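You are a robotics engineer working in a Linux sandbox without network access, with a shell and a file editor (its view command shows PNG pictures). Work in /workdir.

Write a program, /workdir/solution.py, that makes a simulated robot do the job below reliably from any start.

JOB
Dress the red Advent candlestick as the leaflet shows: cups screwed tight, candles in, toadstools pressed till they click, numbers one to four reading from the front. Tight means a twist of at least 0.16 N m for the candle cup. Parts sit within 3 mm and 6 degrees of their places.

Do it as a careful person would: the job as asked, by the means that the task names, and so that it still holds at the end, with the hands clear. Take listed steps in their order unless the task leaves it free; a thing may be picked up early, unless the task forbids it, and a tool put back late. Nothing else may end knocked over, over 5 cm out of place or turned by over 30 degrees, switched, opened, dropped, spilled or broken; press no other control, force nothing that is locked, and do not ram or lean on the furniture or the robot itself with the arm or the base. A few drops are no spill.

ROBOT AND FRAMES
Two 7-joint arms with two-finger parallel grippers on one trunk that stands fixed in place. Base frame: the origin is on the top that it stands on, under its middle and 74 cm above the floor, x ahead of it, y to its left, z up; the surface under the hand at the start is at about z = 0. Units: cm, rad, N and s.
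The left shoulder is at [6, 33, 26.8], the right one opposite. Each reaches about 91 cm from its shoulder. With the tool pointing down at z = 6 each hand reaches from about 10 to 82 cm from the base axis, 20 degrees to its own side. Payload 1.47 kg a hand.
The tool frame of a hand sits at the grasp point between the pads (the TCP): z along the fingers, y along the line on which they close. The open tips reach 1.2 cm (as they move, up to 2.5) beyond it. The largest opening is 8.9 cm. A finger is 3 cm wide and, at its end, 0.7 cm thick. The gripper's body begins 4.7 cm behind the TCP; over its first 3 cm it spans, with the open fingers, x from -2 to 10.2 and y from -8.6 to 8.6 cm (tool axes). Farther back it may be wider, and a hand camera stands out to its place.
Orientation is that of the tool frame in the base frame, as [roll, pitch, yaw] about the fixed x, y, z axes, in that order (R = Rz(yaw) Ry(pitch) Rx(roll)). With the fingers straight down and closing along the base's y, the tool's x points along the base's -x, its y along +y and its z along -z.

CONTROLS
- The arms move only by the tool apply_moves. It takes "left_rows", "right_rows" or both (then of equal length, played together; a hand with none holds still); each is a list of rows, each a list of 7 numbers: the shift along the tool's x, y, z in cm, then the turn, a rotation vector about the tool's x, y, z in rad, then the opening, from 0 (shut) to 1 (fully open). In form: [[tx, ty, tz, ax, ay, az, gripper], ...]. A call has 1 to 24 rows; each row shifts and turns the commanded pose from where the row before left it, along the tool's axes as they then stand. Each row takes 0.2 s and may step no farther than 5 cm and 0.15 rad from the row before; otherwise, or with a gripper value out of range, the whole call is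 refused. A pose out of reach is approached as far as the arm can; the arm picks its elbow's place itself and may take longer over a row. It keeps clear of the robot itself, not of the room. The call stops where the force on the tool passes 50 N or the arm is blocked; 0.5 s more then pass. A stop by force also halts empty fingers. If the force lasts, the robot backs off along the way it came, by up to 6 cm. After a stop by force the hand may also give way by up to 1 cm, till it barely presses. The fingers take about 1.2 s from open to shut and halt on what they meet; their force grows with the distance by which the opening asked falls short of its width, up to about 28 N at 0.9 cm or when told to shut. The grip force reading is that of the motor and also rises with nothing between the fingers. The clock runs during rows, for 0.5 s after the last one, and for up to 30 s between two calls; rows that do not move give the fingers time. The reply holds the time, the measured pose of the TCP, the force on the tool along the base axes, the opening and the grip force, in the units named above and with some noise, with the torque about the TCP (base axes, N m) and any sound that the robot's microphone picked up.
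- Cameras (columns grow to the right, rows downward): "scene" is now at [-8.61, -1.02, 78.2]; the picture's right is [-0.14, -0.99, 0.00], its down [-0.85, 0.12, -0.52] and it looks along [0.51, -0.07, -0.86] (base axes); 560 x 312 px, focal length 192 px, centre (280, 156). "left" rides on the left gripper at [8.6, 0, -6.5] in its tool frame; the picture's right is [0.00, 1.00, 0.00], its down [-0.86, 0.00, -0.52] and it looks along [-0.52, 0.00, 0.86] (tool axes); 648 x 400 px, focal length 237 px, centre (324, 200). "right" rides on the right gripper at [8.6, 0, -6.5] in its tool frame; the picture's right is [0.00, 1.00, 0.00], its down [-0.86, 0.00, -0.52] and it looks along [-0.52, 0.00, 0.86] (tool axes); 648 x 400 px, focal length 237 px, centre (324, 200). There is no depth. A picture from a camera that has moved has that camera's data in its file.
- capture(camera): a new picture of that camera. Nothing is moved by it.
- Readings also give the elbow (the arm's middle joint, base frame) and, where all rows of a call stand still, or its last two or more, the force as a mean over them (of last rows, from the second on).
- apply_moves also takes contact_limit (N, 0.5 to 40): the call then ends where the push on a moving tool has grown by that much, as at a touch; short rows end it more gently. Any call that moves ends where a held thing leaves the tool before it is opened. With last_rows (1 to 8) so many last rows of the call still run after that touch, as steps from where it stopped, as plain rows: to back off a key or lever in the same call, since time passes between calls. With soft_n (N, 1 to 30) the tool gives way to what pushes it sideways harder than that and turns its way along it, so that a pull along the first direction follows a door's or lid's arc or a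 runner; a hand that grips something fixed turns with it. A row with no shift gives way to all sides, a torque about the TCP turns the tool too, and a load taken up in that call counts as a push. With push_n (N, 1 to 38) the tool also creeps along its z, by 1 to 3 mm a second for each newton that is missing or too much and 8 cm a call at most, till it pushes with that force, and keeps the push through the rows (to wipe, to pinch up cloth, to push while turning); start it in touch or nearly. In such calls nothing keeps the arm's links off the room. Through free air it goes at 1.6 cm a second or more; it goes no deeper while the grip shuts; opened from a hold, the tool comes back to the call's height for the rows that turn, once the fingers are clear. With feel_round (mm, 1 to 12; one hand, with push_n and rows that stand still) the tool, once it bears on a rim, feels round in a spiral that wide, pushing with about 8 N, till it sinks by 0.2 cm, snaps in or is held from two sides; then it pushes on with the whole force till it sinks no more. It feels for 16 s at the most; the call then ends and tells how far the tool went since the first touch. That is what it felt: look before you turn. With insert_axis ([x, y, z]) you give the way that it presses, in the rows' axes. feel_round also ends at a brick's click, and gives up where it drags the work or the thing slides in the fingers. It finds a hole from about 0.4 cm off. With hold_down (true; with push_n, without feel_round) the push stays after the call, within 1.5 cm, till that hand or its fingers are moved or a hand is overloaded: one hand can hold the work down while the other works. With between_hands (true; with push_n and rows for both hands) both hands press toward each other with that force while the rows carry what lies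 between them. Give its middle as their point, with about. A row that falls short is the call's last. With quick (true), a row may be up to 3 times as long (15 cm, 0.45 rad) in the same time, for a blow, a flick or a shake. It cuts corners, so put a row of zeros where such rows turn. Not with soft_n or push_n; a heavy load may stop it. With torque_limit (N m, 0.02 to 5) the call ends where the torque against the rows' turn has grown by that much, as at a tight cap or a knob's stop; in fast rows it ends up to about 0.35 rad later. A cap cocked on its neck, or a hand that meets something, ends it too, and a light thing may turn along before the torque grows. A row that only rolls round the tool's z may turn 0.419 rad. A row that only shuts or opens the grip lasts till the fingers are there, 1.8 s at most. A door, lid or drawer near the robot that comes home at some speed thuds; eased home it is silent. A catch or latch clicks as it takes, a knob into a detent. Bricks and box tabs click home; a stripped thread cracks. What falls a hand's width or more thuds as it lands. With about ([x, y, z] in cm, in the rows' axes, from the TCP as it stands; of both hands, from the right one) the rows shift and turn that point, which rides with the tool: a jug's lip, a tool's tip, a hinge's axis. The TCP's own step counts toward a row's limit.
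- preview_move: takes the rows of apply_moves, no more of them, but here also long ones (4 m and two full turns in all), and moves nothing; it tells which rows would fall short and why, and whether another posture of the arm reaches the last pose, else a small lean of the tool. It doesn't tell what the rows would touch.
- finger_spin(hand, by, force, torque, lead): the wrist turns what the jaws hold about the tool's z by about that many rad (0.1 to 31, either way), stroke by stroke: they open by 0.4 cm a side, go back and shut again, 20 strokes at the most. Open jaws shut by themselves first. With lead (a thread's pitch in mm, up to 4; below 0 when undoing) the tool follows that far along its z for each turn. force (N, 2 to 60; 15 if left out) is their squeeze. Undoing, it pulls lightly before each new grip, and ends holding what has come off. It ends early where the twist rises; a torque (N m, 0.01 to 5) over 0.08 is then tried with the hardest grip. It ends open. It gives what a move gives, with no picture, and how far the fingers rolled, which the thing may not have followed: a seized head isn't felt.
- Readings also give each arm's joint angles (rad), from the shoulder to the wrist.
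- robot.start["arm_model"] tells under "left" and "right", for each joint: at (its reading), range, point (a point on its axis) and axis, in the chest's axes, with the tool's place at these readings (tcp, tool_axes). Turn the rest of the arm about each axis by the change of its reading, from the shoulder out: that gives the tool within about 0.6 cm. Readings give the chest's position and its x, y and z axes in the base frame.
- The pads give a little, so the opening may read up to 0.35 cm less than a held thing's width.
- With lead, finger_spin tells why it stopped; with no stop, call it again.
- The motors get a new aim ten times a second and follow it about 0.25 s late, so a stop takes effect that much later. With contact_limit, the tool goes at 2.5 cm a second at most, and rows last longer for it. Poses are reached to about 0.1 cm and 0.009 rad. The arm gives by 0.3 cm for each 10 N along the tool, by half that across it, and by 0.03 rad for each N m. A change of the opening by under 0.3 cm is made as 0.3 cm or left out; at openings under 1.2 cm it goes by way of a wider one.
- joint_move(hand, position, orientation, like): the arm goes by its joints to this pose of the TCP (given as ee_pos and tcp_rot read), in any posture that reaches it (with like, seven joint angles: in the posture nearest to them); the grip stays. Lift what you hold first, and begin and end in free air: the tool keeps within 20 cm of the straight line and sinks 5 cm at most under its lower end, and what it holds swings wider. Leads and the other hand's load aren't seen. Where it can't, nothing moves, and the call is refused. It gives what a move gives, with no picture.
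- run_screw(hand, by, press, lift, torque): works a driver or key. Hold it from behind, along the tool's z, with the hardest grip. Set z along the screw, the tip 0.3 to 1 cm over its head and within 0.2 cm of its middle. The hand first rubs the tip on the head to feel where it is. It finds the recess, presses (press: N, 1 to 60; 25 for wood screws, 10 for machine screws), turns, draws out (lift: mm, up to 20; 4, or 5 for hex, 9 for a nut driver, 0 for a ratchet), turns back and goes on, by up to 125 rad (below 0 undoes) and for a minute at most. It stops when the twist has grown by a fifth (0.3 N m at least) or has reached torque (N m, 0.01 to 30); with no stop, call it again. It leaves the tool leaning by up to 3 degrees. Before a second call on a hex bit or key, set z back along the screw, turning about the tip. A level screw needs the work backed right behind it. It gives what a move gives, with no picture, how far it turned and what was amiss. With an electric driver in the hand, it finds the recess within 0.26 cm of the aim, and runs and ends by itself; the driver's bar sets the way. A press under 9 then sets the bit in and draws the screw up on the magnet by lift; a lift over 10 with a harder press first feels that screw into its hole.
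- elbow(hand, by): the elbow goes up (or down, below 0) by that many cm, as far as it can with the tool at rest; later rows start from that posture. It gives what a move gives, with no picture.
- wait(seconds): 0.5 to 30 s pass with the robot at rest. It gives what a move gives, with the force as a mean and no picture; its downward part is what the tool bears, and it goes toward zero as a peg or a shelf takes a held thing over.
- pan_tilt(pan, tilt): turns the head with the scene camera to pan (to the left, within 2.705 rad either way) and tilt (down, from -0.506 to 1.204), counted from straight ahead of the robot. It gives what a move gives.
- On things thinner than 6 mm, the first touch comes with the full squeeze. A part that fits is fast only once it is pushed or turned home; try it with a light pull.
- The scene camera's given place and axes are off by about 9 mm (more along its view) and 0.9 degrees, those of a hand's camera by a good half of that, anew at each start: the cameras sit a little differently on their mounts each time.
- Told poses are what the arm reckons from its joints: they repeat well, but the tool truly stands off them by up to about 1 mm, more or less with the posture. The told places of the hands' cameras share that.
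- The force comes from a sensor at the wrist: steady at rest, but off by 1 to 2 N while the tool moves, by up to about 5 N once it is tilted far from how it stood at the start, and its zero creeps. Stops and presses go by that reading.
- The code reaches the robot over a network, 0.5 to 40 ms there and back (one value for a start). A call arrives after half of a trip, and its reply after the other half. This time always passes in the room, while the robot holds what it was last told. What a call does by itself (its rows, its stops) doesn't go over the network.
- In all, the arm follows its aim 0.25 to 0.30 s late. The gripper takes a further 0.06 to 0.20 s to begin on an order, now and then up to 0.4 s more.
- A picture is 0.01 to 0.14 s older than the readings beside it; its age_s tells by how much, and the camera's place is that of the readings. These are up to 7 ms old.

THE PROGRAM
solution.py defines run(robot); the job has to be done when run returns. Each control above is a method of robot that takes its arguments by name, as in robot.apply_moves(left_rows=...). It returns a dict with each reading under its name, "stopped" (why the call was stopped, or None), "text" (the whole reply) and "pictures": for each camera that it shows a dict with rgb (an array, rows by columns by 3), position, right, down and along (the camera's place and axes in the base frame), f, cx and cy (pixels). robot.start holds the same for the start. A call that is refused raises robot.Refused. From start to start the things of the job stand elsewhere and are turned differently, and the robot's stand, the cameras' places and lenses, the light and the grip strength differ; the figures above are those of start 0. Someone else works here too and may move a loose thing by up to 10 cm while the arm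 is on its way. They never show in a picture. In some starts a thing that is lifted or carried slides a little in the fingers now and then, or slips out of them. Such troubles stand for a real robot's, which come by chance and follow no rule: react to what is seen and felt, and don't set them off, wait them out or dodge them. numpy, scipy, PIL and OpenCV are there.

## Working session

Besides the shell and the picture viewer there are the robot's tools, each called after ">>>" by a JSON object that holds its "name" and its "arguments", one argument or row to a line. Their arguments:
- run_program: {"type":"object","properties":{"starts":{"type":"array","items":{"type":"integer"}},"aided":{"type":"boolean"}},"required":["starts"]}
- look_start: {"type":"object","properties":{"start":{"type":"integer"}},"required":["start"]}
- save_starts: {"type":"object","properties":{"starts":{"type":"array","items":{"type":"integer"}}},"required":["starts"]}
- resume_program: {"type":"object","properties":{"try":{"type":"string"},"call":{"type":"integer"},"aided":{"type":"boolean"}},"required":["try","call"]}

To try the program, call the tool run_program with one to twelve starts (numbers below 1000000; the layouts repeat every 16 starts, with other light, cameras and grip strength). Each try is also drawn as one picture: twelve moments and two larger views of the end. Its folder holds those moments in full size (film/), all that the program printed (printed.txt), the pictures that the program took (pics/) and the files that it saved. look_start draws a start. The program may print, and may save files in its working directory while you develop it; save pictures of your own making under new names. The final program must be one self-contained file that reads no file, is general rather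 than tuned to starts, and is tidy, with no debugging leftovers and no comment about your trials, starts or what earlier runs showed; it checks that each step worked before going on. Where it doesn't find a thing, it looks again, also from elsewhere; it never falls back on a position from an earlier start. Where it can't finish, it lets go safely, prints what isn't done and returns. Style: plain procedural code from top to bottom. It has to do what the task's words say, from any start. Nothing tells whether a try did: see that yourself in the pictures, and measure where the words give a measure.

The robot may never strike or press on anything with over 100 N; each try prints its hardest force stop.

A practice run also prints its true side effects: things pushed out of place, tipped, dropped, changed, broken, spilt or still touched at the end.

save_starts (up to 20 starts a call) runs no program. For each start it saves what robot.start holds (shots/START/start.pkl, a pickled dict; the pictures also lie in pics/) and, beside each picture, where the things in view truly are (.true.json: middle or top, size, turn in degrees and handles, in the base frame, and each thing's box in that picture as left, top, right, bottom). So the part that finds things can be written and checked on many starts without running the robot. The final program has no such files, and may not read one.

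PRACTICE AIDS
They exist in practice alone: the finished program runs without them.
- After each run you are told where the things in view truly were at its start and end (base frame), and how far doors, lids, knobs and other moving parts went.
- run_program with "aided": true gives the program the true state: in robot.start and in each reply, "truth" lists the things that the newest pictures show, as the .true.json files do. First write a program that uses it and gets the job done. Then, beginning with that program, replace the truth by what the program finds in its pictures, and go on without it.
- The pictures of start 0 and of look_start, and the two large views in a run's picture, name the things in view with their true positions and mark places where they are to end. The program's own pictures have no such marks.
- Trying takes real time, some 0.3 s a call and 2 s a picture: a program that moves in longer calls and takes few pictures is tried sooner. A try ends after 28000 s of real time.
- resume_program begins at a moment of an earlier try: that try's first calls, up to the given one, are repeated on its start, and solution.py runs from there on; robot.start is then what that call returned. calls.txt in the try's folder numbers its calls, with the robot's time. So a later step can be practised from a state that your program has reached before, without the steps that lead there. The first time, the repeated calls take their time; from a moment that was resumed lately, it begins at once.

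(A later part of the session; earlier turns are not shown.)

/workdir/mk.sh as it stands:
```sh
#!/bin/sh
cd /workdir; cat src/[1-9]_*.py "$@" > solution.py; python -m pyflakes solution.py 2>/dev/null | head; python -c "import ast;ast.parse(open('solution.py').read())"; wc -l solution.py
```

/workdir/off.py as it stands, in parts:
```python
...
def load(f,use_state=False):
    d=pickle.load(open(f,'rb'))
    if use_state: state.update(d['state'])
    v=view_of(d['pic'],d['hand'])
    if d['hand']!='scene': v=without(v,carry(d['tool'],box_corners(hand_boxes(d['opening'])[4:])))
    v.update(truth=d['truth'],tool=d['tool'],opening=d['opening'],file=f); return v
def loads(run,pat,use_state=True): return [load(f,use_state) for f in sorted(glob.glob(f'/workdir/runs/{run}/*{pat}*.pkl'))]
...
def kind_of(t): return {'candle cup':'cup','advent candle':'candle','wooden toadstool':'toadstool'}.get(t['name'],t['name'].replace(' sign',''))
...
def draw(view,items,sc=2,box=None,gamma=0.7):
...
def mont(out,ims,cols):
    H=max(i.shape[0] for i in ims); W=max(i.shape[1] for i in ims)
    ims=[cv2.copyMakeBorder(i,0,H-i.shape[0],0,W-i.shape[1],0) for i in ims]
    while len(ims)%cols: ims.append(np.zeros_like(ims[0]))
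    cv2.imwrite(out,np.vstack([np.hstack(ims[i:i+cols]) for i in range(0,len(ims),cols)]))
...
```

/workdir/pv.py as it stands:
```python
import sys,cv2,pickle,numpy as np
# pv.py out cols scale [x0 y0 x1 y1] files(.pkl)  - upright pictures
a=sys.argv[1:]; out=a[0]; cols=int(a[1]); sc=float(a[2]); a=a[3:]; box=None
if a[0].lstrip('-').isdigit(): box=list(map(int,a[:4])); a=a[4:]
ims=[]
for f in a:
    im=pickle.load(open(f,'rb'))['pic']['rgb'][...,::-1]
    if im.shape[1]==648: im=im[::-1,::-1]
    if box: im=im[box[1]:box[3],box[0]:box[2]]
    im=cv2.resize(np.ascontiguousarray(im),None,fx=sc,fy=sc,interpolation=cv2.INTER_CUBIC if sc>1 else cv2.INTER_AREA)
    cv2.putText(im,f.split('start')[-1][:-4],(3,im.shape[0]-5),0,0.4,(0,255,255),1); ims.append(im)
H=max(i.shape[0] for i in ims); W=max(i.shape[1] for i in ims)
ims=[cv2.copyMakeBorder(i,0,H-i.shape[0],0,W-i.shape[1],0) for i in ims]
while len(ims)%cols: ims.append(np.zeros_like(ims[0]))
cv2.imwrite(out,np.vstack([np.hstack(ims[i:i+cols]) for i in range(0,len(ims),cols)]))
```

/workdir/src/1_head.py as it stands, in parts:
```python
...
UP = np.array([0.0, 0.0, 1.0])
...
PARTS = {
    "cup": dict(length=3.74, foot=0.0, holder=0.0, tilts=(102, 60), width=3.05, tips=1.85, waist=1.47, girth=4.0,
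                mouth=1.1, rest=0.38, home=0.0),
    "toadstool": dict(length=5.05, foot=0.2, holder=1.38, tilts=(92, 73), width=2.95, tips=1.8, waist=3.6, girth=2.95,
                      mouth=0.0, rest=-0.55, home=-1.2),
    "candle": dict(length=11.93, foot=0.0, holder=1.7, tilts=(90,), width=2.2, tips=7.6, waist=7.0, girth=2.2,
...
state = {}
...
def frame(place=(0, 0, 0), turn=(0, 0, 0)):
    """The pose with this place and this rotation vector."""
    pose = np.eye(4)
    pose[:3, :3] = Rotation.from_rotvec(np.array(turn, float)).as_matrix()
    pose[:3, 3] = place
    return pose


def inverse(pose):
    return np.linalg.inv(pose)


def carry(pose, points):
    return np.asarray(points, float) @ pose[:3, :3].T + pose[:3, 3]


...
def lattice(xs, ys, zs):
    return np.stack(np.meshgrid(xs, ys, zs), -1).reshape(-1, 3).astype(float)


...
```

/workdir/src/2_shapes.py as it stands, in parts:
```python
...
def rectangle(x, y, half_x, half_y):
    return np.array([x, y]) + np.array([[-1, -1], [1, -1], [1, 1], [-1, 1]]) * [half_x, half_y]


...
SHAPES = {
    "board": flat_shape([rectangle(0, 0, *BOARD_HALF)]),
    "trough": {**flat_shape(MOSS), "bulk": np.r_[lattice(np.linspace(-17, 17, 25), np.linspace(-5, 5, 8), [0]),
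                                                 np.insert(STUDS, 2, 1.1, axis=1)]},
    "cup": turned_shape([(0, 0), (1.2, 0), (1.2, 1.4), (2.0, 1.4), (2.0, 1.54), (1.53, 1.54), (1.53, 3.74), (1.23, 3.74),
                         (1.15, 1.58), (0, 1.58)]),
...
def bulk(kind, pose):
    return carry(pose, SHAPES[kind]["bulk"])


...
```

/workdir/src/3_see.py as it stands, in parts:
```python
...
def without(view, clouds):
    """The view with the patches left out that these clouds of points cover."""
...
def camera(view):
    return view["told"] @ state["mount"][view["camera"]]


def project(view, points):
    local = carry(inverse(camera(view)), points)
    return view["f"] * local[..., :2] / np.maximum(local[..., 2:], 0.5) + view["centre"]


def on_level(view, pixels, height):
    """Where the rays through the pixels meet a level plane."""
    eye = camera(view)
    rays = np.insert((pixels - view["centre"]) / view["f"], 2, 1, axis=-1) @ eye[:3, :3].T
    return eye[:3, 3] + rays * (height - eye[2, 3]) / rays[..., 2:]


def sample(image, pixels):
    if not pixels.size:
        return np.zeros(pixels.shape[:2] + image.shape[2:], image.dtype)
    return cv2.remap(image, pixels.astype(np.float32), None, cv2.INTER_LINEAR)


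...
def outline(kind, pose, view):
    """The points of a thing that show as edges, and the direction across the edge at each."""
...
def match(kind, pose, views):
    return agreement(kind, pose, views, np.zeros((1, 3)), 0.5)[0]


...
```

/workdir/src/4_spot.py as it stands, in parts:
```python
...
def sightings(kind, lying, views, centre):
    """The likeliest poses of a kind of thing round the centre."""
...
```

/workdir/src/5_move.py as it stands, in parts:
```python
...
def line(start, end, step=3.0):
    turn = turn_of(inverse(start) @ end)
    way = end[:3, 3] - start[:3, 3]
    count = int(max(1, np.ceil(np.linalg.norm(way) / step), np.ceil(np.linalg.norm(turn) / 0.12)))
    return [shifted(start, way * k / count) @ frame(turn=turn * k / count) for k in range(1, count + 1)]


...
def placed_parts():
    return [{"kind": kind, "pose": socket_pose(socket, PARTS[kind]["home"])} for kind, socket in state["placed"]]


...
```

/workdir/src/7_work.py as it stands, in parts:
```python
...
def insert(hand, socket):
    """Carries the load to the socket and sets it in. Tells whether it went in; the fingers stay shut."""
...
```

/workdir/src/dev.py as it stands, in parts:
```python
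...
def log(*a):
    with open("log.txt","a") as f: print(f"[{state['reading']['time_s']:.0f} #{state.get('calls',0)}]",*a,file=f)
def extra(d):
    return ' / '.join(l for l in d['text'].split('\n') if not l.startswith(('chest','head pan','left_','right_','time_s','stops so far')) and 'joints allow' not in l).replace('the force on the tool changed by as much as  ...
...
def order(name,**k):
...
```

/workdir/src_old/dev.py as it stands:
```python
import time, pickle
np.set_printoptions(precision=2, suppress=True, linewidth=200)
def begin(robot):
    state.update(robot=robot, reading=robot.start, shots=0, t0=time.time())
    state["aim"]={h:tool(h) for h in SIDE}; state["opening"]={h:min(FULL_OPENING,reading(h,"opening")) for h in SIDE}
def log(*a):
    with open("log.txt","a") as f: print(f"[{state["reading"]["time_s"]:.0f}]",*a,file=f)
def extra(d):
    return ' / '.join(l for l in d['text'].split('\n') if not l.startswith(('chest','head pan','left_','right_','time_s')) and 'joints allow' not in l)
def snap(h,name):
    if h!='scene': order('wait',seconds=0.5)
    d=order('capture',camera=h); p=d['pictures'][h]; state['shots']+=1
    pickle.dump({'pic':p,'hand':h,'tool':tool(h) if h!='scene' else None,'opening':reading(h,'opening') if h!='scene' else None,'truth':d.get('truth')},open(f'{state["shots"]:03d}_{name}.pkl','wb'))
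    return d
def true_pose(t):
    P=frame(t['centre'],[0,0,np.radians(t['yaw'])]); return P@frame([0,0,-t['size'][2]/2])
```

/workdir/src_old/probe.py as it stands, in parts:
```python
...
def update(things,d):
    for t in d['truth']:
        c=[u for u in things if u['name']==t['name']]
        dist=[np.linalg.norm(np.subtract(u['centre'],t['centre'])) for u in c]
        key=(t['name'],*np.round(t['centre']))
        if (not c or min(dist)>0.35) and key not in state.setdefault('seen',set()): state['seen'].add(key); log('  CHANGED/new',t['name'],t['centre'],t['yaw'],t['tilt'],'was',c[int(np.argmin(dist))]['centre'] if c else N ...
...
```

View /tmp/a.png

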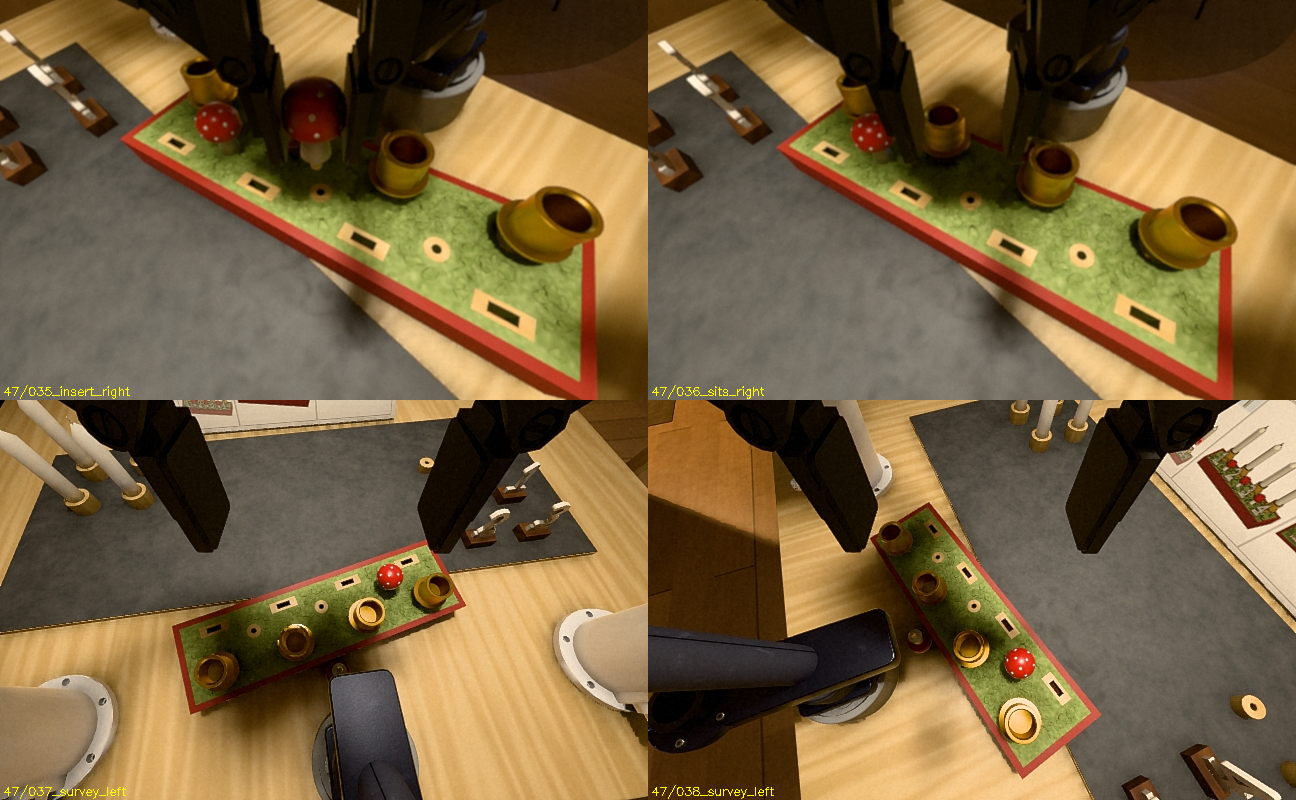

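```bash
cd /workdir; grep -h -B2 -A3 "feel_round" runs/011_start1[67]/log.txt | cut -c1-330 | head -50; grep -n "feel_round" runs/011_start16/solution.py
```

```text
[782 #350]        apply_ r {'contact_limit': 7} [21.35  5.88  9.42] F [-0.1 -0.6  2. ] op 2.88 q7 -0.84 stopped in row 8 (right hand): CONTACT
[782 #350]    lower -> -0.00 off [ 0.06 -0.03] F [-0.1, -0.6, 2.0] [-31.  35.  -0.]
[796 #351]        apply_ r {'push_n': 9, 'feel_round': 4} [20.8   5.97  7.86] F [-0.1 -1.   2.2] op 2.88 q7 -0.789 the right tool went since the first touch: [-0.54, 0.08, -1.55] / stopped in row 3 (right hand): it sank and bears again, or is held from two sides
[796 #351]    insert -> True
[800 #355]    track_trough -> True shot 45 m=0.43 [22.51  5.18  4.13] 134.0
[800 #355]      fitted sits shot 45 toadstool m=-0.17 [22.59  5.16  3.57] tilt=0.2 T:candle cup d=[ 0.7  -5.36 -0.09] tilt=0 yaw=-135.0 moved [ 0.08 -0.03 -0.01]
1097:            hold_still(hand, push_n=9, feel_round=4, insert_axis=axis.tolist())
```

```bash
cd /workdir; grep -v "preview" runs/014_start41/log.txt | awk '/toadstool \(-8.4/{f=1} f' | cut -c1-200 | awk '!/lower -> -?0.0[0-3]/' | head -100
```

```text
[710 #231] fit_part ===== toadstool (-8.4, -1.2)
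[716 #234]    approach -> right (16, True, np.float64(1.0), 2.95) [ 40.84 -17.17   1.03]
[717 #236]      fitted pick shot 30 toadstool m=0.75 [ 40.83 -17.06   1.13] tilt=0.2 T: toadstool d=[-0.02 -0.03 -0.05] tilt=0 yaw=-89.0 moved [-0.01  0.1   0.1 ]
[717 #236]      fitted pick shot 30 toadstool m=0.68 [ 40.84 -17.14   1.05] tilt=0.1 T: toadstool d=[-0.04  0.04  0.03] tilt=0 yaw=-89.0 moved [-0.    0.02  0.02]
[732 #247]    pick -> True right op 2.94 angles [-120.   -0.   -0.] [0.03 0.   4.24]
[738 #251]    track_trough -> True shot 31 [34.73  3.5   4.03] [151.97  -0.61  -0.23]
[738 #251]    track_load -> [ 0.03 -0.03  4.29] toadstool m=0.52 [34.73  3.39  6.69] tilt=0.7 T: toadstool d=[-0.   -0.09  0.09] tilt=0 yaw=-177.0
[743 #254]    lower -> 0.04 off [-0.03 -0.01] F [0.0, 0.3, 0.3] [153.  -1.  -0.]
[747 #257]    lower -> 0.27 off [-0.01  0.01] F [0.1, 0.9, -0.6] [152.  -1.  -0.]
[747 #257]    feel_for -> True
[749 #258]        apply_ r {'contact_limit': 6} [34.64  3.49  7.69] F [0.  0.2 0.3] op 2.94 q7 2.014 stopped in row 7 (right hand): CONTACT
[749 #258]    insert -> True
[753 #262]    track_trough -> True shot 32 [34.7   3.5   4.04] [151.97  -0.65  -0.39]
[753 #262]      fitted sits shot 32 toadstool m=0.70 [34.8   3.47  3.53] tilt=0.8 T: toadstool d=[-0.06  0.03 -0.05] tilt=0 yaw=-177.0 moved [ 0.08 -0.03  0.04]
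[753 #262]    sits -> True
[765 #269]        apply_ r {'contact_limit': 3} [34.61  3.53 10.86] F [-0.5  0.4  0.3] op 0.0 q7 0.799 stopped in row 23 (right hand): CONTACT
[766 #270]        apply_ r {'push_n': 5} [34.69  3.52 10.86] F [-0.1  0.4  5.7] op 0.0 q7 0.799 
[768 #271]        apply_ r {'push_n': 8} [34.63  3.59 10.82] F [0.1 0.2 7.3] op 0.0 q7 0.796 
[769 #272]        apply_ r {'push_n': 11} [34.62  3.55 10.72] F [ 0.1  0.3 10.6] op 0.0 q7 0.798 
[770 #273]        apply_ r {'push_n': 14} [34.64  3.58 10.45] F [ 0.  -0.2 11.1] op 0.0 q7 0.799 
[772 #274]        apply_ r {'push_n': 17} [34.63  3.5  10.29] F [-0.9 -3.1 17.6] op 0.0 q7 0.799 heard: snap
[775 #276]    press_home -> True
[775 #276] fit_part ===== toadstool (0.0, -1.2)
[777 #278]    approach -> right (15, True, np.float64(0.98), 2.95) [ 40.98 -24.17   1.01]
[778 #280]      fitted pick shot 33 toadstool m=0.79 [ 40.96 -24.11   1.06] tilt=0.1 T: toadstool d=[0.04 0.01 0.02] tilt=0 yaw=-89.0 moved [-0.02  0.06  0.05]
[778 #280]      fitted pick shot 33 toadstool m=0.72 [ 40.94 -24.17   1.03] tilt=0.1 T: toadstool d=[0.06 0.07 0.05] tilt=0 yaw=-89.0 moved [-0.04 -0.    0.02]
[789 #287]    pick -> True right op 2.88 angles [-135.    0.   -0.] [0.01 0.   4.26]
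[794 #291]    track_trough -> True shot 34 [27.3   7.42  3.97] [152.    -0.51  -0.41]
[794 #291]    track_load -> [ 0.01 -0.04  4.23] toadstool m=0.53 [27.37  7.47  6.55] tilt=0.7 T: toadstool d=[ 0.06 -0.07  0.03] tilt=1 yaw=-162.0
[801 #296]    lower -> 0.04 off [-0.02  0.02] F [0.0, 0.4, 0.4] [152.  -1.  -0.]
[805 #299]    lower -> 0.22 off [ 0.07 -0.04] F [0.1, 0.9, -0.5] [152.  -0.  -0.]
[805 #299]    feel_for -> True
[807 #300]        apply_ r {'contact_limit': 6} [27.22  7.51  7.8 ] F [-0.1  1.2 -0.5] op 2.88 q7 2.112 stopped in row 6 (right hand): CONTACT
[807 #300]    insert -> True
[811 #304]    track_trough -> True shot 35 [27.31  7.4   3.96] [151.96  -0.6   -0.6 ]
[811 #304]      fitted sits shot 35 toadstool m=0.66 [27.29  7.42  3.51] tilt=0.9 T: toadstool d=[ 0.05 -0.01  0.07] tilt=0 yaw=-162.0 moved [-0.03  0.01  0.1 ]
[811 #304]    sits -> True
[821 #308]        apply_ r {'contact_limit': 3} [27.21  7.35 11.07] F [-0.2  0.6  0.7] op 0.0 q7 0.693 stopped in row 21 (right hand): CONTACT
[822 #309]        apply_ r {'push_n': 5} [27.26  7.46 11.08] F [-0.3  0.2  5.9] op 0.0 q7 0.695 
[823 #310]        apply_ r {'push_n': 8} [27.19  7.41 10.87] F [-0.1  0.3  5.4] op 0.0 q7 0.696 
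[825 #311]        apply_ r {'push_n': 11} [27.23  7.49 10.77] F [-0.4  0.  10.5] op 0.0 q7 0.698 
[826 #312]        apply_ r {'push_n': 14} [27.23  7.48 10.71] F [-0.2  0.3 14.2] op 0.0 q7 0.7 
[828 #313]        apply_ r {'push_n': 17} [27.26  7.45 10.68] F [-0.5  0.3 15.9] op 0.0 q7 0.698 
[829 #314]        apply_ r {'push_n': 20} [27.24  7.51 10.6 ] F [-0.2  0.4 19.5] op 0.0 q7 0.702 
[830 #315]        apply_ r {'push_n': 23} [27.16  7.36 10.19] F [-1.4 -3.8 22.3] op 0.0 q7 0.703 heard: snap
[833 #317]    press_home -> True
[833 #317] fit_part ===== toadstool (8.4, -1.2)
[836 #319]    approach -> right (10, False, np.float64(-1.81), np.float64(5.03)) [ 38.55 -28.35   2.33]
[837 #321]      fitted pick shot 36 toadstool m=0.15 [ 38.31 -28.59   2.31] tilt=84.1 T: toadstool d=[-1.73  0.1  -0.17] tilt=92 yaw=179.0 moved [-0.24 -0.24 -0.02]
[837 #321]    pick -> False right op 8.0 angles [176.   0.   0.] None
[854 #337]    find_parts -> missing [] ree0.38 two0.43 our0.42 one0.53 dle0.82 dle0.74 dle0.70 dle0.65 oolL0.60
[860 #339]    approach -> right (1, True, np.float64(0.36), 2.95) [ 36.58 -28.47   2.43]
[861 #341]      fitted pick shot 41 toadstool m=0.78 [ 36.52 -28.44   2.3 ] tilt=87.3 T: toadstool d=[ 0.02 -0.04 -0.02] tilt=92 yaw=179.0 moved [-0.06  0.02 -0.13]
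[861 #341]      fitted pick shot 41 toadstool m=0.64 [ 36.55 -28.45   2.36] tilt=89.3 T: toadstool d=[-0.01 -0.04  0.  ] tilt=92 yaw=179.0 moved [-0.03  0.02 -0.07]
[872 #348]    pick -> True right op 2.91 angles [-91. -55.  -0.] [1.46 0.   4.81]
[878 #352]    track_trough -> True shot 42 [19.86 11.36  3.86] [152.23  -0.88  -0.31]
[878 #352]    track_load -> [ 1.39 -0.03  4.89] toadstool m=0.71 [19.85 11.23  6.5 ] tilt=1.0 T: toadstool d=[0.06 0.03 0.08] tilt=3 yaw=134.0
[895 #364]    lower -> 0.16 off [-0.    0.02] F [-0.4, 0.6, 0.0] [-118.   33.    1.]
[902 #370]    lower -> 0.09 off [ 0.01 -0.01] F [0.2, 0.7, 1.0] [-118.   32.    1.]
[922 #388]    lower -> 0.12 off [0.01 0.01] F [0.3, 0.0, 0.9] [-118.   32.    1.]
[930 #394]    lower -> 0.11 off [ 0.11 -0.02] F [-0.4, 0.5, 1.3] [-118.   32.    0.]
[943 #406]    lower -> 0.15 off [-0.03 -0.01] F [0.8, -0.1, 0.8] [-118.   33.    1.]
[947 #410]    lower -> 0.04 off [-0.01  0.01] F [0.1, 0.6, 1.4] [-118.   33.    1.]
[951 #413]    lower -> 0.15 off [ 0.13 -0.01] F [-0.8, 0.6, 0.4] [-118.   32.    0.]
[962 #422]    lower -> 0.16 off [ 0.03 -0.08] F [0.2, 0.8, 0.7] [-118.   32.    1.]
[971 #430]    lower -> 0.12 off [-0.03 -0.09] F [0.7, 0.7, 0.5] [-118.   32.    1.]
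[982 #440]    feel_for -> False
[986 #445]    track_trough -> True shot 43 [19.87 11.35  3.91] [152.13  -0.79  -0.35]
[986 #445]    track_load -> [ 1.36 -0.01  4.88] toadstool m=0.83 [19.88 11.35  7.45] tilt=1.5 T: toadstool d=[0.07 0.09 0.03] tilt=5 yaw=150.0
[990 #447]    lower -> 0.04 off [-0.02  0.04] F [-0.1, 0.3, 1.4] [-103.   34.    1.]
[1010 #463]    lower -> 0.26 off [-0.01  0.03] F [-0.2, 0.7, 1.0] [-103.   34.    0.]
[1010 #463]    feel_for -> True
[1012 #464]        apply_ r {'contact_limit': 6} [20.11 12.63  8.04] F [-0.1  0.6  1.2] op 2.91 q7 -0.264 stopped in row 8 (right hand): CONTACT
[1012 #464]    insert -> True
[1016 #468]    track_trough -> True shot 44 [19.81 11.32  3.85] [152.22  -0.87  -0.24]
[1016 #468]      fitted sits shot 44 toadstool m=0.57 [19.83 11.3   3.28] tilt=0.7 T: toadstool d=[ 0.   -0.11 -0.  ] tilt=4 yaw=150.0 moved [ 0.01 -0.02 -0.02]
[1016 #468]    sits -> True
[1027 #475]        apply_ r {'contact_limit': 3} [19.69 11.41 10.71] F [-0.2  0.1  0.7] op 0.0 q7 -0.18 stopped in row 23 (right hand): CONTACT
[1028 #476]        apply_ r {'push_n': 5} [19.74 11.41 10.7 ] F [-0.4  0.3  4.4] op 0.0 q7 -0.182 
[1030 #477]        apply_ r {'push_n': 8} [19.72 11.55 10.67] F [0.  0.4 8.8] op 0.0 q7 -0.182 
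[1031 #478]        apply_ r {'push_n': 11} [19.75 11.4  10.64] F [ 0.2  0.2 10.4] op 0.0 q7 -0.182 
[1032 #479]        apply_ r {'push_n': 14} [19.76 11.53 10.54] F [-0.2  0.  13.4] op 0.0 q7 -0.185 
[1034 #480]        apply_ r {'push_n': 17} [19.75 11.34 10.19] F [ 0.3  1.  14. ] op 0.0 q7 -0.187 heard: snap
[1036 #482]    press_home -> True
[1036 #482] fit_part ===== number one (-12.6, -3.0)
[1039 #484]    approach -> right (0, True, np.float64(0.78), 0.6) [ 32.56 -28.75   1.14]
[1040 #486]      fitted pick shot 45 number one m=0.82 [ 32.5  -28.75   1.15] tilt=0.2 T:r one sign d=[ 0.09 -0.05  0.  ] tilt=0 yaw=-89.0 moved [-0.07  0.    0.01]
[1040 #486]      fitted pick shot 45 number one m=0.58 [ 32.53 -28.77   1.07] tilt=0.2 T:r one sign d=[ 0.06 -0.03  0.08] tilt=0 yaw=-89.0 moved [-0.04 -0.02 -0.07]
[1054 #495]    pick -> True right op 0.61 angles [-89.  -0.   0.] [-0.02 -0.    4.89]
[1060 #499]    track_trough -> False shot 46 [39.23  3.13  4.18] [152.22  -0.87  -0.24]
[1063 #504]    track_trough -> False shot 47 [39.23  3.13  4.18] [152.22  -0.87  -0.24]
[1066 #509]    track_trough -> False shot 48 [39.23  3.13  4.18] [152.22  -0.87  -0.24]
[1068 #510]    insert -> False
[1077 #513]        apply_ r {'contact_limit': 3} [ 32.63 -28.74   5.96] F [-0.1  0.2  1. ] op 0.61 q7 -0.752 stopped in row 18 (right hand): CONTACT
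[1080 #515]    put_down -> None
[1095 #531]    find_parts -> missing [] ree0.38 two0.43 our0.42 dle0.82 dle0.74 dle0.70 dle0.65 one0.47
[1102 #534]    approach -> right (0, True, np.float64(0.79), 0.6) [ 32.61 -28.74   1.12]
[1103 #536]      fitted pick shot 53 number one m=0.70 [ 32.6  -28.71   1.13] tilt=0.2 T:r one sign d=[ 0.01 -0.09  0.02] tilt=0 yaw=-89.0 moved [-0.01  0.03  0.01]
[1103 #536]      fitted pick shot 53 number one m=0.52 [ 32.61 -28.75   1.12] tilt=0.3 T:r one sign d=[ 0.01 -0.06  0.03] tilt=0 yaw=-89.0 moved [-0.   -0.01 -0.01]
[1114 #543]    pick -> True right op 0.61 angles [-88.  -0.  -0.] [-0.02  0.    4.91]
```

```bash
cd /workdir; cat > t11.py <<'EOF'
exec(open('off.py').read())
ims=[]
for n in ('046','048'):
    v=loads('014_start41',n+'_')[0]; L=state['load']; pose=v['tool']@L['pose']
    vv=without(v,[bulk(p['kind'],p['pose']) for p in [*placed_parts(),{'kind':L['kind'],'pose':pose}]])
    p,_=outline('trough',state['trough'],vv); print(match('trough',state['trough'],[vv]), sample(vv['open'],project(vv,p)[None]).mean())
    ims.append(draw(vv,[('trough',state['trough'])],1))
mont('/tmp/a.png',ims,2)
EOF
python t11.py
```

```text
0.3909192163350024 0.19144426
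0.5095463831389286 0.21886402
```

View /tmp/a.png

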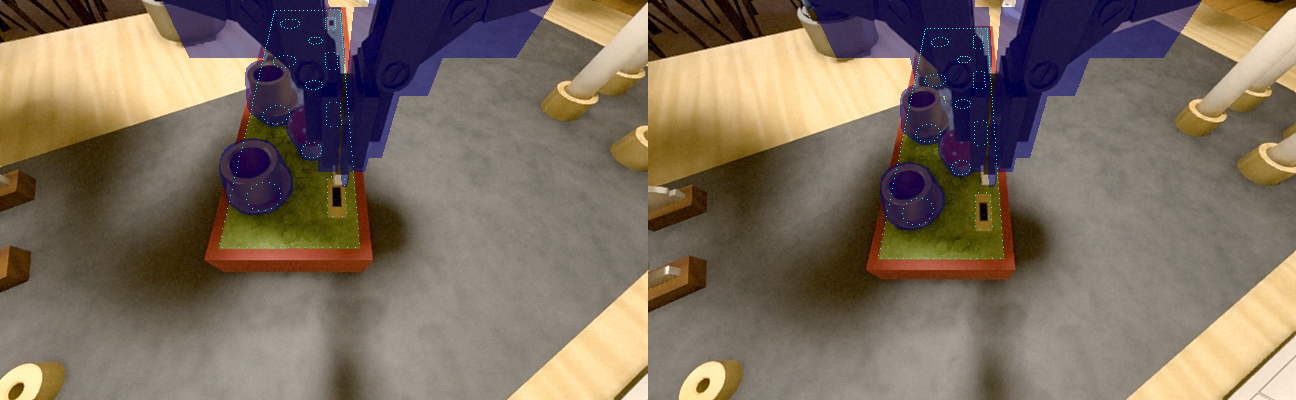

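```bash
cd /workdir; cat > t12.py <<'EOF'
exec(open('off.py').read())
import itertools
out=[]
for run in sorted(glob.glob('runs/014_*'))+sorted(glob.glob('runs/011_*')):
    fs=sorted(glob.glob(run+'/*survey*.pkl')); 
    groups=[list(g) for k,g in itertools.groupby(enumerate(fs),key=lambda t:(t[1][-9:],int(t[1].split('/')[-1][:3])-t[0]))]
    gs=[]
    for g in groups:
        g=[f for _,f in g]
        gs+=[g[i:i+4] for i in range(0,len(g),4)]
    print(run,len(gs),flush=True)
    last=sorted(glob.glob(run+'/*.pkl'))
    for g in gs[:2]+gs[3:5]:
        if len(g)<3: continue
        views=[load(f,True) for f in g]
        if 'left' not in state['mount']: continue
        truth={}
        for v in views:
            for t in v['truth'] or []: truth[(t['name'],tuple(np.round(t['centre'])))]=t
        if not truth: continue
        c=np.mean([on_level(v,v['centre'][None],3)[0] for v in views],0); c[2]=.94
        for kind,lying in (('cup',0),('toadstool',0),('cup',1),('toadstool',1),('candle',1),('number two',1)):
            for t in sightings(kind,bool(lying),views,c)[:8]:
                if t['match']<0.25: continue
                m=carry(t['pose'],UP*PARTS[kind]['length']/2)
                near=min(truth.values(),key=lambda q:np.linalg.norm(m-q['centre']))
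                good=kind_of(near)==kind and np.linalg.norm(m-near['centre'])<0.6 and (near['tilt']>30)==bool(lying)
                out.append(dict(run=run,files=g,kind=kind,lying=lying,pose=t['pose'],match=t['match'],good=good,near=(kind_of(near),np.linalg.norm(m-near['centre']))))
pickle.dump(out,open('/tmp/cands.pkl','wb')); print(len(out))
EOF
time python t12.py
```

```text
runs/014_start32 18
runs/014_start41 10
runs/014_start47 14
runs/011_start16 15
runs/011_start17 9
runs/011_start20 19
runs/011_start31 12
Still running in the background as job /tmp/bash_jobs.1000/b9d92611ba12 (pid 4592).
```

```bash
cd /workdir; cat /tmp/bash_jobs.1000/b9d92611ba12/stdout /tmp/bash_jobs.1000/b9d92611ba12/stderr; cat /tmp/bash_jobs.1000/b9d92611ba12/rc; ls -la /tmp/cands.pkl; pgrep -af t12.py
```

```text
runs/014_start32 18
runs/014_start41 10
runs/014_start47 14
runs/011_start16 15
runs/011_start17 9
runs/011_start20 19
runs/011_start31 12
683

real	10m49.239s
user	10m48.775s
sys	0m0.341s
0
-rw-r--r-- 1 agent agent 167381 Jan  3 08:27 /tmp/cands.pkl
```

```bash
cd /workdir; cat > t13.py <<'EOF'
exec(open('off.py').read())
C=pickle.load(open('/tmp/cands.pkl','rb'))
def core(kind):
    s=SHAPES[kind]; z,x=np.nonzero(cv2.erode(s['section'],np.ones((9,9)))[::8,::8]); p=(np.column_stack([x,z])*8-[120,20])/40
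    if 'half' in s: return np.insert(p,1,0,axis=1)
    a=np.arange(len(p))*2.4
    return np.column_stack([p[:,0]*np.cos(a),p[:,0]*np.sin(a),p[:,1]])
CORE={k:core(k) for k in PARTS}
def grey(v):
    p=carry(state['board'],lattice(np.arange(-15,16,1.5),np.arange(-41,42,1.5),[0])); px=project(v,p)[None]
    ok=sample(v['open'],px)[0]>.99; return np.median(sample(v['rgb'],px)[0][ok],0)
last=None
for c in C:
    if c['files']!=last:
        views=[load(f,True) for f in c['files']]; last=c['files']; G=[grey(v) for v in views]
    P=CORE[c['kind']]
    if c['kind']=='toadstool': P=P[P[:,2]>3.4]
    cols=[]
    for v,g in zip(views,G):
        px=project(v,carry(c['pose'],P))[None]; ok=sample(v['open'],px)[0]>.99
        cols.append((sample(v['rgb'],px)[0][ok]+6)/(g+6))
    c['cols']=np.concatenate(cols); c['grey']=G
pickle.dump(C,open('/tmp/cands2.pkl','wb'))
EOF
python t13.py 2>&1 | tail -3; cat > t14.py <<'EOF'
import pickle,numpy as np,collections
np.set_printoptions(precision=2,suppress=True,linewidth=200)
C=pickle.load(open('/tmp/cands2.pkl','rb'))
for key in sorted({(c['kind'],c['lying'],bool(c['good'])) for c in C}):
    S=[c for c in C if (c['kind'],c['lying'],bool(c['good']))==key and len(c['cols'])]
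    F=[]
    for c in S:
        r,g,b=np.log(c['cols']).T
        F.append([c['match'],np.median(r-g),np.median(g-b),np.median(g),np.mean((abs(r-g)<.12)&(abs(g-b)<.2)&(g<.55)),np.mean(r-g>.6)])
    F=np.array(F); print(key,len(S)); 
    for q in (0,10,50,90,100): print('   ',q,np.percentile(F,q,axis=0))
EOF
python t14.py
```

```text
('candle', 1, False) 189
    0 [ 0.25 -0.15 -0.09 -1.81  0.    0.  ]
    10 [ 0.31 -0.09  0.22 -0.33  0.    0.  ]
    50 [0.41 0.11 0.33 0.66 0.   0.  ]
    90 [0.58 0.28 1.24 0.74 0.06 0.12]
    100 [0.74 1.26 1.5  0.88 0.99 0.88]
('cup', 0, False) 78
    0 [ 0.25 -0.14 -0.   -1.45  0.    0.  ]
    10 [ 0.27  0.11  0.29 -1.06  0.    0.  ]
    50 [ 0.39  0.16  0.44 -0.08  0.06  0.  ]
    90 [0.45 0.96 0.95 0.58 0.2  0.61]
    100 [0.52 1.42 1.59 0.86 0.3  0.86]
('cup', 0, True) 44
    0 [ 0.54  0.14  0.74 -1.21  0.    0.02]
    10 [ 0.65  0.25  1.21 -0.88  0.    0.03]
    50 [ 0.77  0.33  1.5  -0.55  0.    0.05]
    90 [0.83 0.48 1.79 0.03 0.   0.28]
    100 [0.84 0.55 2.27 0.53 0.02 0.39]
('cup', 1, False) 143
    0 [ 0.25 -0.14 -0.1  -1.34  0.    0.  ]
    10 [ 0.27 -0.01  0.01 -0.93  0.    0.  ]
    50 [ 0.4   0.28  1.14 -0.2   0.    0.17]
    90 [0.46 0.51 1.47 0.38 0.7  0.38]
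    100 [0.5  1.2  2.07 0.85 0.82 0.89]
('number two', 1, False) 8
    0 [ 0.25 -0.02 -0.01 -0.36  0.03  0.  ]
    10 [ 0.25  0.04  0.08 -0.15  0.08  0.05]
    50 [ 0.26  0.12  0.25 -0.03  0.16  0.24]
    90 [0.29 0.26 0.44 0.32 0.45 0.45]
    100 [0.3  0.32 0.46 0.86 0.5  0.47]
('toadstool', 0, False) 76
    0 [ 0.25 -0.02  0.   -1.52  0.    0.  ]
    10 [ 0.27  0.05  0.1  -1.17  0.    0.  ]
    50 [ 0.43  0.39  0.93 -0.37  0.    0.34]
    90 [0.63 0.65 1.22 0.26 0.5  0.55]
    100 [0.71 1.35 1.37 0.53 0.88 0.75]
('toadstool', 0, True) 21
    0 [ 0.55  0.97  0.14 -1.62  0.    0.74]
    10 [ 0.58  1.04  0.15 -1.41  0.    0.75]
    50 [ 0.66  1.4   0.65 -0.94  0.    0.88]
    90 [ 0.71  1.48  0.8  -0.24  0.    0.94]
    100 [ 0.72  1.52  0.85 -0.13  0.    0.97]
('toadstool', 1, False) 114
    0 [ 0.25 -0.15  0.14 -1.14  0.    0.  ]
    10 [ 0.26 -0.12  0.36 -0.66  0.    0.  ]
    50 [ 0.29  0.27  0.89 -0.18  0.    0.03]
    90 [0.33 0.38 1.75 0.71 0.16 0.19]
    100 [0.48 1.01 2.07 0.85 0.28 0.91]
('toadstool', 1, True) 10
    0 [ 0.44  1.27  0.37 -1.54  0.    0.82]
    10 [ 0.5   1.28  0.47 -1.48  0.    0.83]
    50 [ 0.56  1.38  0.57 -1.08  0.    0.89]
    90 [ 0.56  1.45  0.82 -0.77  0.    0.95]
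    100 [ 0.57  1.5   0.82 -0.73  0.01  0.95]
```

```bash
cd /workdir; cat > t15.py <<'EOF'
exec(open('t13.py').read().split('last=None')[0])
seen=set(); R={}
for c in C:
    if tuple(c['files']) in seen: continue
    seen.add(tuple(c['files']))
    views=[load(f,True) for f in c['files']]
    for v in views:
        g=grey(v)
        def add(name,pts):
            px=project(v,pts)[None]; ok=sample(v['open'],px)[0]>.99
            if ok.sum()>20: R.setdefault(name,[]).append(np.log((sample(v['rgb'],px)[0][ok]+6)/(g+6)))
        for t in v['truth'] or []:
            k=kind_of(t)
            if k in PARTS and t['tilt']<5 and np.linalg.norm(camera(v)[:3,3]-t['centre'])<35:
                P=CORE[k]; P=P[P[:,2]>{'toadstool':3.4,'cup':0}.get(k,2)]
                add(k[:6],carry(frame(t['centre'],[0,0,np.radians(t['yaw'])])@frame([0,0,-PARTS[k]['length']/2]),P))
        add('table',carry(state['board'],lattice(np.arange(-23,-19,1),np.r_[np.arange(-43,-22,1),np.arange(22,43,1)],[-.94])))
        add('board',carry(state['board'],lattice(np.arange(-15,15,1),np.r_[np.arange(-41,41,1)],[0])))
for k,v in R.items():
    a=np.concatenate(v); F=np.column_stack([a[:,0]-a[:,1],a[:,1]-a[:,2],a[:,1]])
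    print(k,len(v),*[f'{n} {np.percentile(F[:,i],[5,25,50,75,95])}' for i,n in enumerate(('r-g','g-b','g'))])
EOF
python t15.py
```

```text
candle 142 r-g [-0.02  0.02  0.05  0.13  0.21] g-b [-0.04  0.03  0.08  0.32  0.69] g [-0.25 -0.04  0.4   0.67  0.85]
cup 155 r-g [0.06 0.24 0.35 0.45 0.78] g-b [0.11 1.03 1.51 1.83 2.28] g [-1.61 -0.85 -0.52  0.14  0.82]
table 100 r-g [0.04 0.09 0.12 0.14 0.19] g-b [0.18 0.25 0.29 0.33 0.58] g [0.16 0.66 0.74 0.8  0.89]
board 100 r-g [-0.11 -0.03 -0.01  0.06  0.61] g-b [-0.08 -0.03 -0.    0.27  0.89] g [-1.62 -0.3   0.01  0.13  0.68]
number 198 r-g [-0.06  0.01  0.1   0.15  0.2 ] g-b [-0.03  0.03  0.19  0.32  0.52] g [-0.25 -0.06  0.09  0.68  0.98]
toadst 88 r-g [0.34 0.9  1.38 1.55 1.69] g-b [-0.04  0.18  0.59  0.88  1.13] g [-1.73 -1.36 -0.85 -0.31  0.56]
```

```bash
cd /workdir; cat > t16.py <<'EOF'
exec(open('off.py').read())
C=pickle.load(open('/tmp/cands2.pkl','rb'))
import matplotlib; matplotlib.use('Agg'); import matplotlib.pyplot as plt
fig,ax=plt.subplots(2,1,figsize=(11,9))
for c in C:
    if c['good'] or not c['lying'] or c['kind'] not in('candle','cup') or not len(c['cols']): continue
    st=pickle.load(open(c['files'][-1],'rb'))['state']
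    r,g,b=np.log(c['cols']).T
    share=np.mean((abs(r-g)<.3)&(g-b<.7)) if c['kind']=='candle' else np.mean((g-b>.75)&(r-g<.8))
    if share<.55 or c['near'][1]<2.5: continue
    p=carry(inverse(st['board'])@c['pose'],[0*UP,PARTS[c['kind']]['length']*UP])
    a=ax[int(c['kind']=='cup')]; a.plot(-p[:,1],p[:,0],color=plt.cm.jet((c['match']-.25)/.5)); 
    if c['match']>.55: print(c['kind'],round(c['match'],2),c['files'][0][5:-4],p[:,:].mean(0),round(share,2),np.median(g).round(2))
for a in ax: a.plot([-43,43,43,-43,-43],[-17,-17,17,17,-17],'k',lw=.5); a.set_aspect('equal')
plt.tight_layout(); plt.savefig('/tmp/a.png',dpi=80)
EOF
python t16.py
```

```text
Traceback (most recent call last):
  File "/workdir/t16.py", line 3, in <module>
    import matplotlib; matplotlib.use('Agg'); import matplotlib.pyplot as plt
    ^^^^^^^^^^^^^^^^^
ModuleNotFoundError: No module named 'matplotlib'
```

```bash
cd /workdir; cat > t16.py <<'EOF'
exec(open('off.py').read())
C=pickle.load(open('/tmp/cands2.pkl','rb'))
ims=[np.full((380,800,3),255,np.uint8) for _ in range(2)]
T=lambda p:(int(400-p[1]*7),int(160-p[0]*7))
for c in C:
    if c['good'] or not c['lying'] or c['kind'] not in('candle','cup') or not len(c['cols']): continue
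    st=pickle.load(open(c['files'][-1],'rb'))['state']
    r,g,b=np.log(c['cols']).T
    share=np.mean((abs(r-g)<.3)&(g-b<.7)) if c['kind']=='candle' else np.mean((g-b>.75)&(r-g<.8))
    if share<.55 or c['near'][1]<2.5: continue
    p=carry(inverse(st['board'])@c['pose'],[0*UP,PARTS[c['kind']]['length']*UP])
    col=cv2.applyColorMap(np.uint8([[np.clip((c['match']-.25)/.5,0,1)*255]]),cv2.COLORMAP_JET)[0,0].tolist()
    cv2.line(ims[int(c['kind']=='cup')],T(p[0]),T(p[1]),col,2)
    if c['match']>.6: print(c['kind'],round(c['match'],2),c['files'][0][5:-4],p[:,:].mean(0),round(share,2),np.median(g).round(2))
for im in ims: cv2.rectangle(im,T([17,43]),T([-17,-43]),(0,0,0),1)
mont('/tmp/a.png',ims,1)
EOF
python t16.py
```

```text
candle 0.61 014_start41/014_survey_right [ 17.74 -13.37   0.72] 1.0 0.69
candle 0.63 014_start41/014_survey_right [ 17.73 -11.7    0.64] 1.0 0.7
candle 0.6 014_start41/014_survey_right [ 18.03 -15.15  -0.07] 1.0 0.7
candle 0.63 014_start47/006_survey_left [18.8  11.34  0.34] 1.0 0.68
candle 0.61 011_start16/014_survey_right [ 17.86 -12.73   0.4 ] 1.0 0.71
candle 0.62 011_start16/014_survey_right [17.85 -9.55  0.41] 1.0 0.71
candle 0.62 011_start17/014_survey_right [ 17.66 -11.59   0.5 ] 1.0 0.66
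candle 0.61 011_start17/014_survey_right [ 17.67 -15.46   0.49] 1.0 0.66
candle 0.62 011_start17/047_survey_right [ 17.77 -11.39   0.21] 1.0 0.7
candle 0.62 011_start17/047_survey_right [17.76 -9.79  0.22] 1.0 0.7
candle 0.74 011_start31/014_survey_right [ 17.02 -11.9    0.35] 1.0 0.73
candle 0.67 011_start31/014_survey_right [ 16.93 -14.45   0.35] 1.0 0.73
```

View /tmp/a.png

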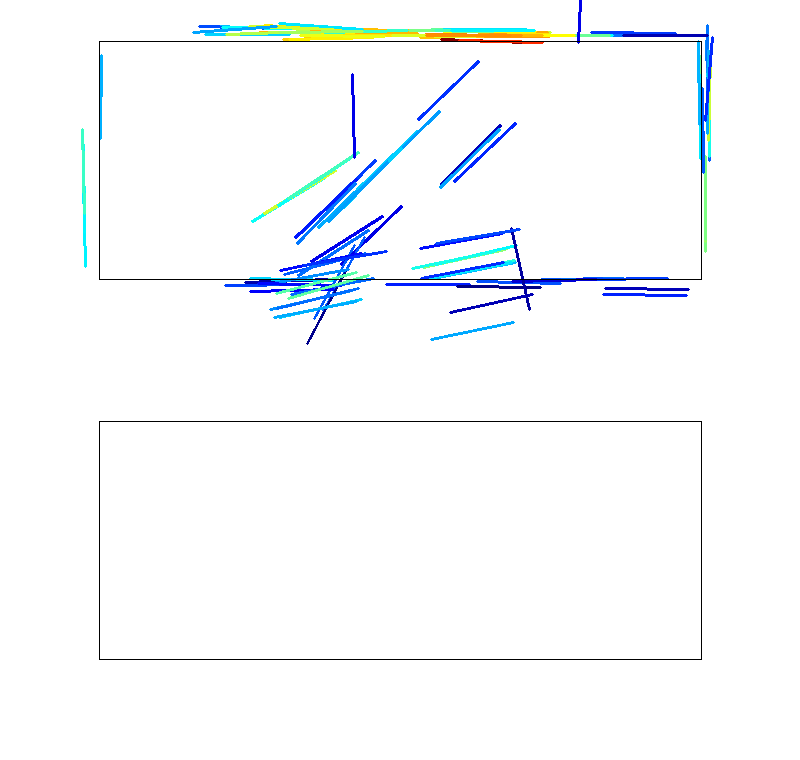

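```bash
cd /workdir; cat > src/x_probe.py <<'EOF'
def run(robot):
    state.update(robot=robot, reading=robot.start); h='right'
    def say(tag,d):
        c=order('capture',camera=h)
        log(tag,np.array(d['right_ee_pos']),'F',d['right_contact_force'],'M',d['right_moment'],d['right_opening'],extra(d)[:100],[(t['name'][-5:],t['centre'],t['tilt']) for t in c.get('truth') or [] if 'toad' in t['name'] or 'trough' in t['name']]); return d
    say('start',robot.start)
    say('6N',robot.apply_moves(right_rows=[[0,0,0.12,0,0,0,0]]*19,contact_limit=6))
    for f in (6,9,12,15,18,22,26,30,34):
        d=say(f'push{f}',robot.apply_moves(right_rows=[[0]*7]*4,push_n=f))
        if 'snap' in d['text']: break
    say('open',robot.apply_moves(right_rows=[[0,0,0,0,0,0,0.45]]))
EOF
./mk.sh src/dev.py src/x_probe.py; sed -n '405,414p' runs/014_start47/calls.txt
```

```text
1321 solution.py
405 928.2 s apply_moves
406 930.1 s apply_moves
407 930.9 s apply_moves
408 931.9 s apply_moves
409 934.2 s apply_moves
410 936.1 s apply_moves
411 937.3 s apply_moves
412 939.5 s apply_moves
413 940.5 s wait
414 940.5 s capture
```

>>> {"name": "resume_program", "arguments": {
  "try": "runs/014_start47",
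  "call": 409,
  "aided": true
}}

```text
start 47: the program ran to its end; ended at 945 s after 15 calls; force stops 0; side effects: advent cup is still touched; picture: runs/015_start47/film.png
truly, at the start (base frame, cm): candle trough middle [15.3, 1.8, 2.6], turned 105.0 degrees; advent candle middle [39.2, 28.7, 6.9], turned -89.0 degrees; advent candle middle [39.0, 37.2, 6.9], turned -89.0 degrees; advent candle middle [46.7, 28.8, 6.9], turned -89.0 degrees; advent candle middle [46.5, 37.3, 6.9], turned -89.0 degrees; number one sign middle [32.5, -31.0, 4.2], turned -89.0 degrees; number two sign middle [24.8, -22.6, 4.2], turned -89.0 degrees; number three sign middle [25.0, -31.1, 4.2], turned -89.0 degrees; number four sign middle [32.3, -22.5, 4.2], turned -89.0 degrees; candle cup middle [23.7, 28.4, 2.8], turned -89.0 degrees; candle cup middle [31.2, 28.5, 2.8], turned -89.0 degrees; candle cup middle [31.0, 37.0, 2.8], turned -89.0 degrees; wooden toadstool middle [40.7, -19.3, 3.6], turned -89.0 degrees; wooden toadstool middle [40.9, -26.3, 3.6], turned -89.0 degrees; wooden toadstool middle [41.0, -33.3, 3.6], turned -89.0 degrees; black craft board middle [36.8, 3.1, 1.6], turned -89.0 degrees
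truly, at the end (base frame, cm): candle trough middle [15.0, 1.9, 2.7], turned 104.0 degrees; advent candle middle [39.2, 28.7, 6.9], turned -89.0 degrees; advent candle middle [39.0, 37.2, 6.9], turned -89.0 degrees; advent candle middle [46.7, 28.8, 6.9], turned -89.0 degrees; advent candle middle [46.5, 37.3, 6.9], turned -89.0 degrees; number two sign middle [24.8, -22.6, 4.2], turned -89.0 degrees; number three sign middle [25.0, -31.1, 4.2], turned -89.0 degrees; number four sign middle [32.3, -22.5, 4.2], turned -89.0 degrees; candle cup middle [15.7, -10.9, 5.4], turned -143.0 degrees; candle cup middle [11.7, 5.4, 5.4], turned -113.0 degrees; candle cup middle [13.7, -2.8, 5.4], turned -128.0 degrees; candle cup middle [9.8, 13.6, 5.4], turned 128.0 degrees; wooden toadstool middle [17.9, -6.1, 5.2], turned -45.0 degrees; wooden toadstool middle [15.8, 2.1, 5.2], turned -91.0 degrees; black craft board middle [36.8, 3.1, 1.6], turned -89.0 degrees
```

```bash
cd /workdir; cut -c1-300 runs/015_start47/log.txt; python pv.py /tmp/a.png 4 1.6 220 20 420 260 $(ls runs/015_start47/*.pkl | head -8)
```

```text
[934 #1] start [15.57  1.96  7.87] F [0.1, -0.3, -0.1] M [0.13, -0.01, -0.01] 2.83 stopped in row 9 (right hand): CONTACT [('rough', [15.0, 1.9, 2.7], 7), ('stool', [17.9, -6.1, 5.2], 7), ('stool', [15.8, 2.0, 6.2], 7), ('stool', [41.0, -33.3, 3.6], 0)]
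[934 #2] 6N [15.68  2.05  7.62] F [-0.6, -0.4, 0.8] M [0.09, 0.03, 0.0] 2.83 stopped in row 6 (right hand): CONTACT [('rough', [15.1, 1.9, 2.7], 4), ('stool', [18.0, -6.0, 5.2], 4), ('stool', [15.9, 2.1, 5.9], 7), ('stool', [41.0, -33.3, 3.6], 0)]
[934 #3] push6 [15.73  2.06  7.52] F [0.5, -0.7, 5.4] M [0.09, -0.07, 0.0] 2.83  [('rough', [15.1, 1.9, 2.6], 3), ('stool', [18.2, -5.9, 5.2], 3), ('stool', [16.0, 2.2, 5.9], 7), ('stool', [41.0, -33.3, 3.6], 0)]
[934 #4] push9 [15.75  2.05  7.28] F [1.4, -2.3, 8.2] M [0.01, -0.09, -0.01] 2.83  [('rough', [15.1, 1.9, 2.6], 3), ('stool', [18.2, -5.9, 5.2], 3), ('stool', [16.0, 2.1, 5.6], 7), ('stool', [41.0, -33.3, 3.6], 0)]
[934 #5] push12 [15.78  2.04  7.18] F [0.8, -4.0, 11.2] M [0.01, -0.11, -0.02] 2.83  [('rough', [15.1, 1.9, 2.6], 3), ('stool', [18.2, -5.9, 5.2], 3), ('stool', [16.0, 2.1, 5.5], 7), ('stool', [41.0, -33.3, 3.6], 0)]
[934 #6] push15 [15.76  2.07  7.14] F [0.6, -4.9, 13.7] M [-0.01, -0.11, -0.02] 2.83  [('rough', [15.1, 1.9, 2.6], 3), ('stool', [18.2, -5.9, 5.2], 3), ('stool', [16.0, 2.2, 5.4], 7), ('stool', [41.0, -33.3, 3.6], 0)]
[934 #7] push18 [15.85  2.15  6.74] F [0.9, -3.4, 14.1] M [-0.01, -0.06, -0.02] 2.83 heard: snap [('rough', [15.1, 1.9, 2.6], 3), ('stool', [18.1, -5.9, 5.2], 3), ('stool', [16.1, 2.2, 5.1], 6), ('stool', [41.0, -33.3, 3.6], 0)]
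[934 #8] open [15.84  2.05  6.75] F [1.3, -2.5, -0.5] M [0.06, -0.03, 0.02] 4.01  [('rough', [15.0, 1.9, 2.7], 7), ('stool', [17.9, -6.1, 5.2], 7), ('stool', [15.8, 2.1, 5.2], 8), ('stool', [41.0, -33.3, 3.6], 0)]
```

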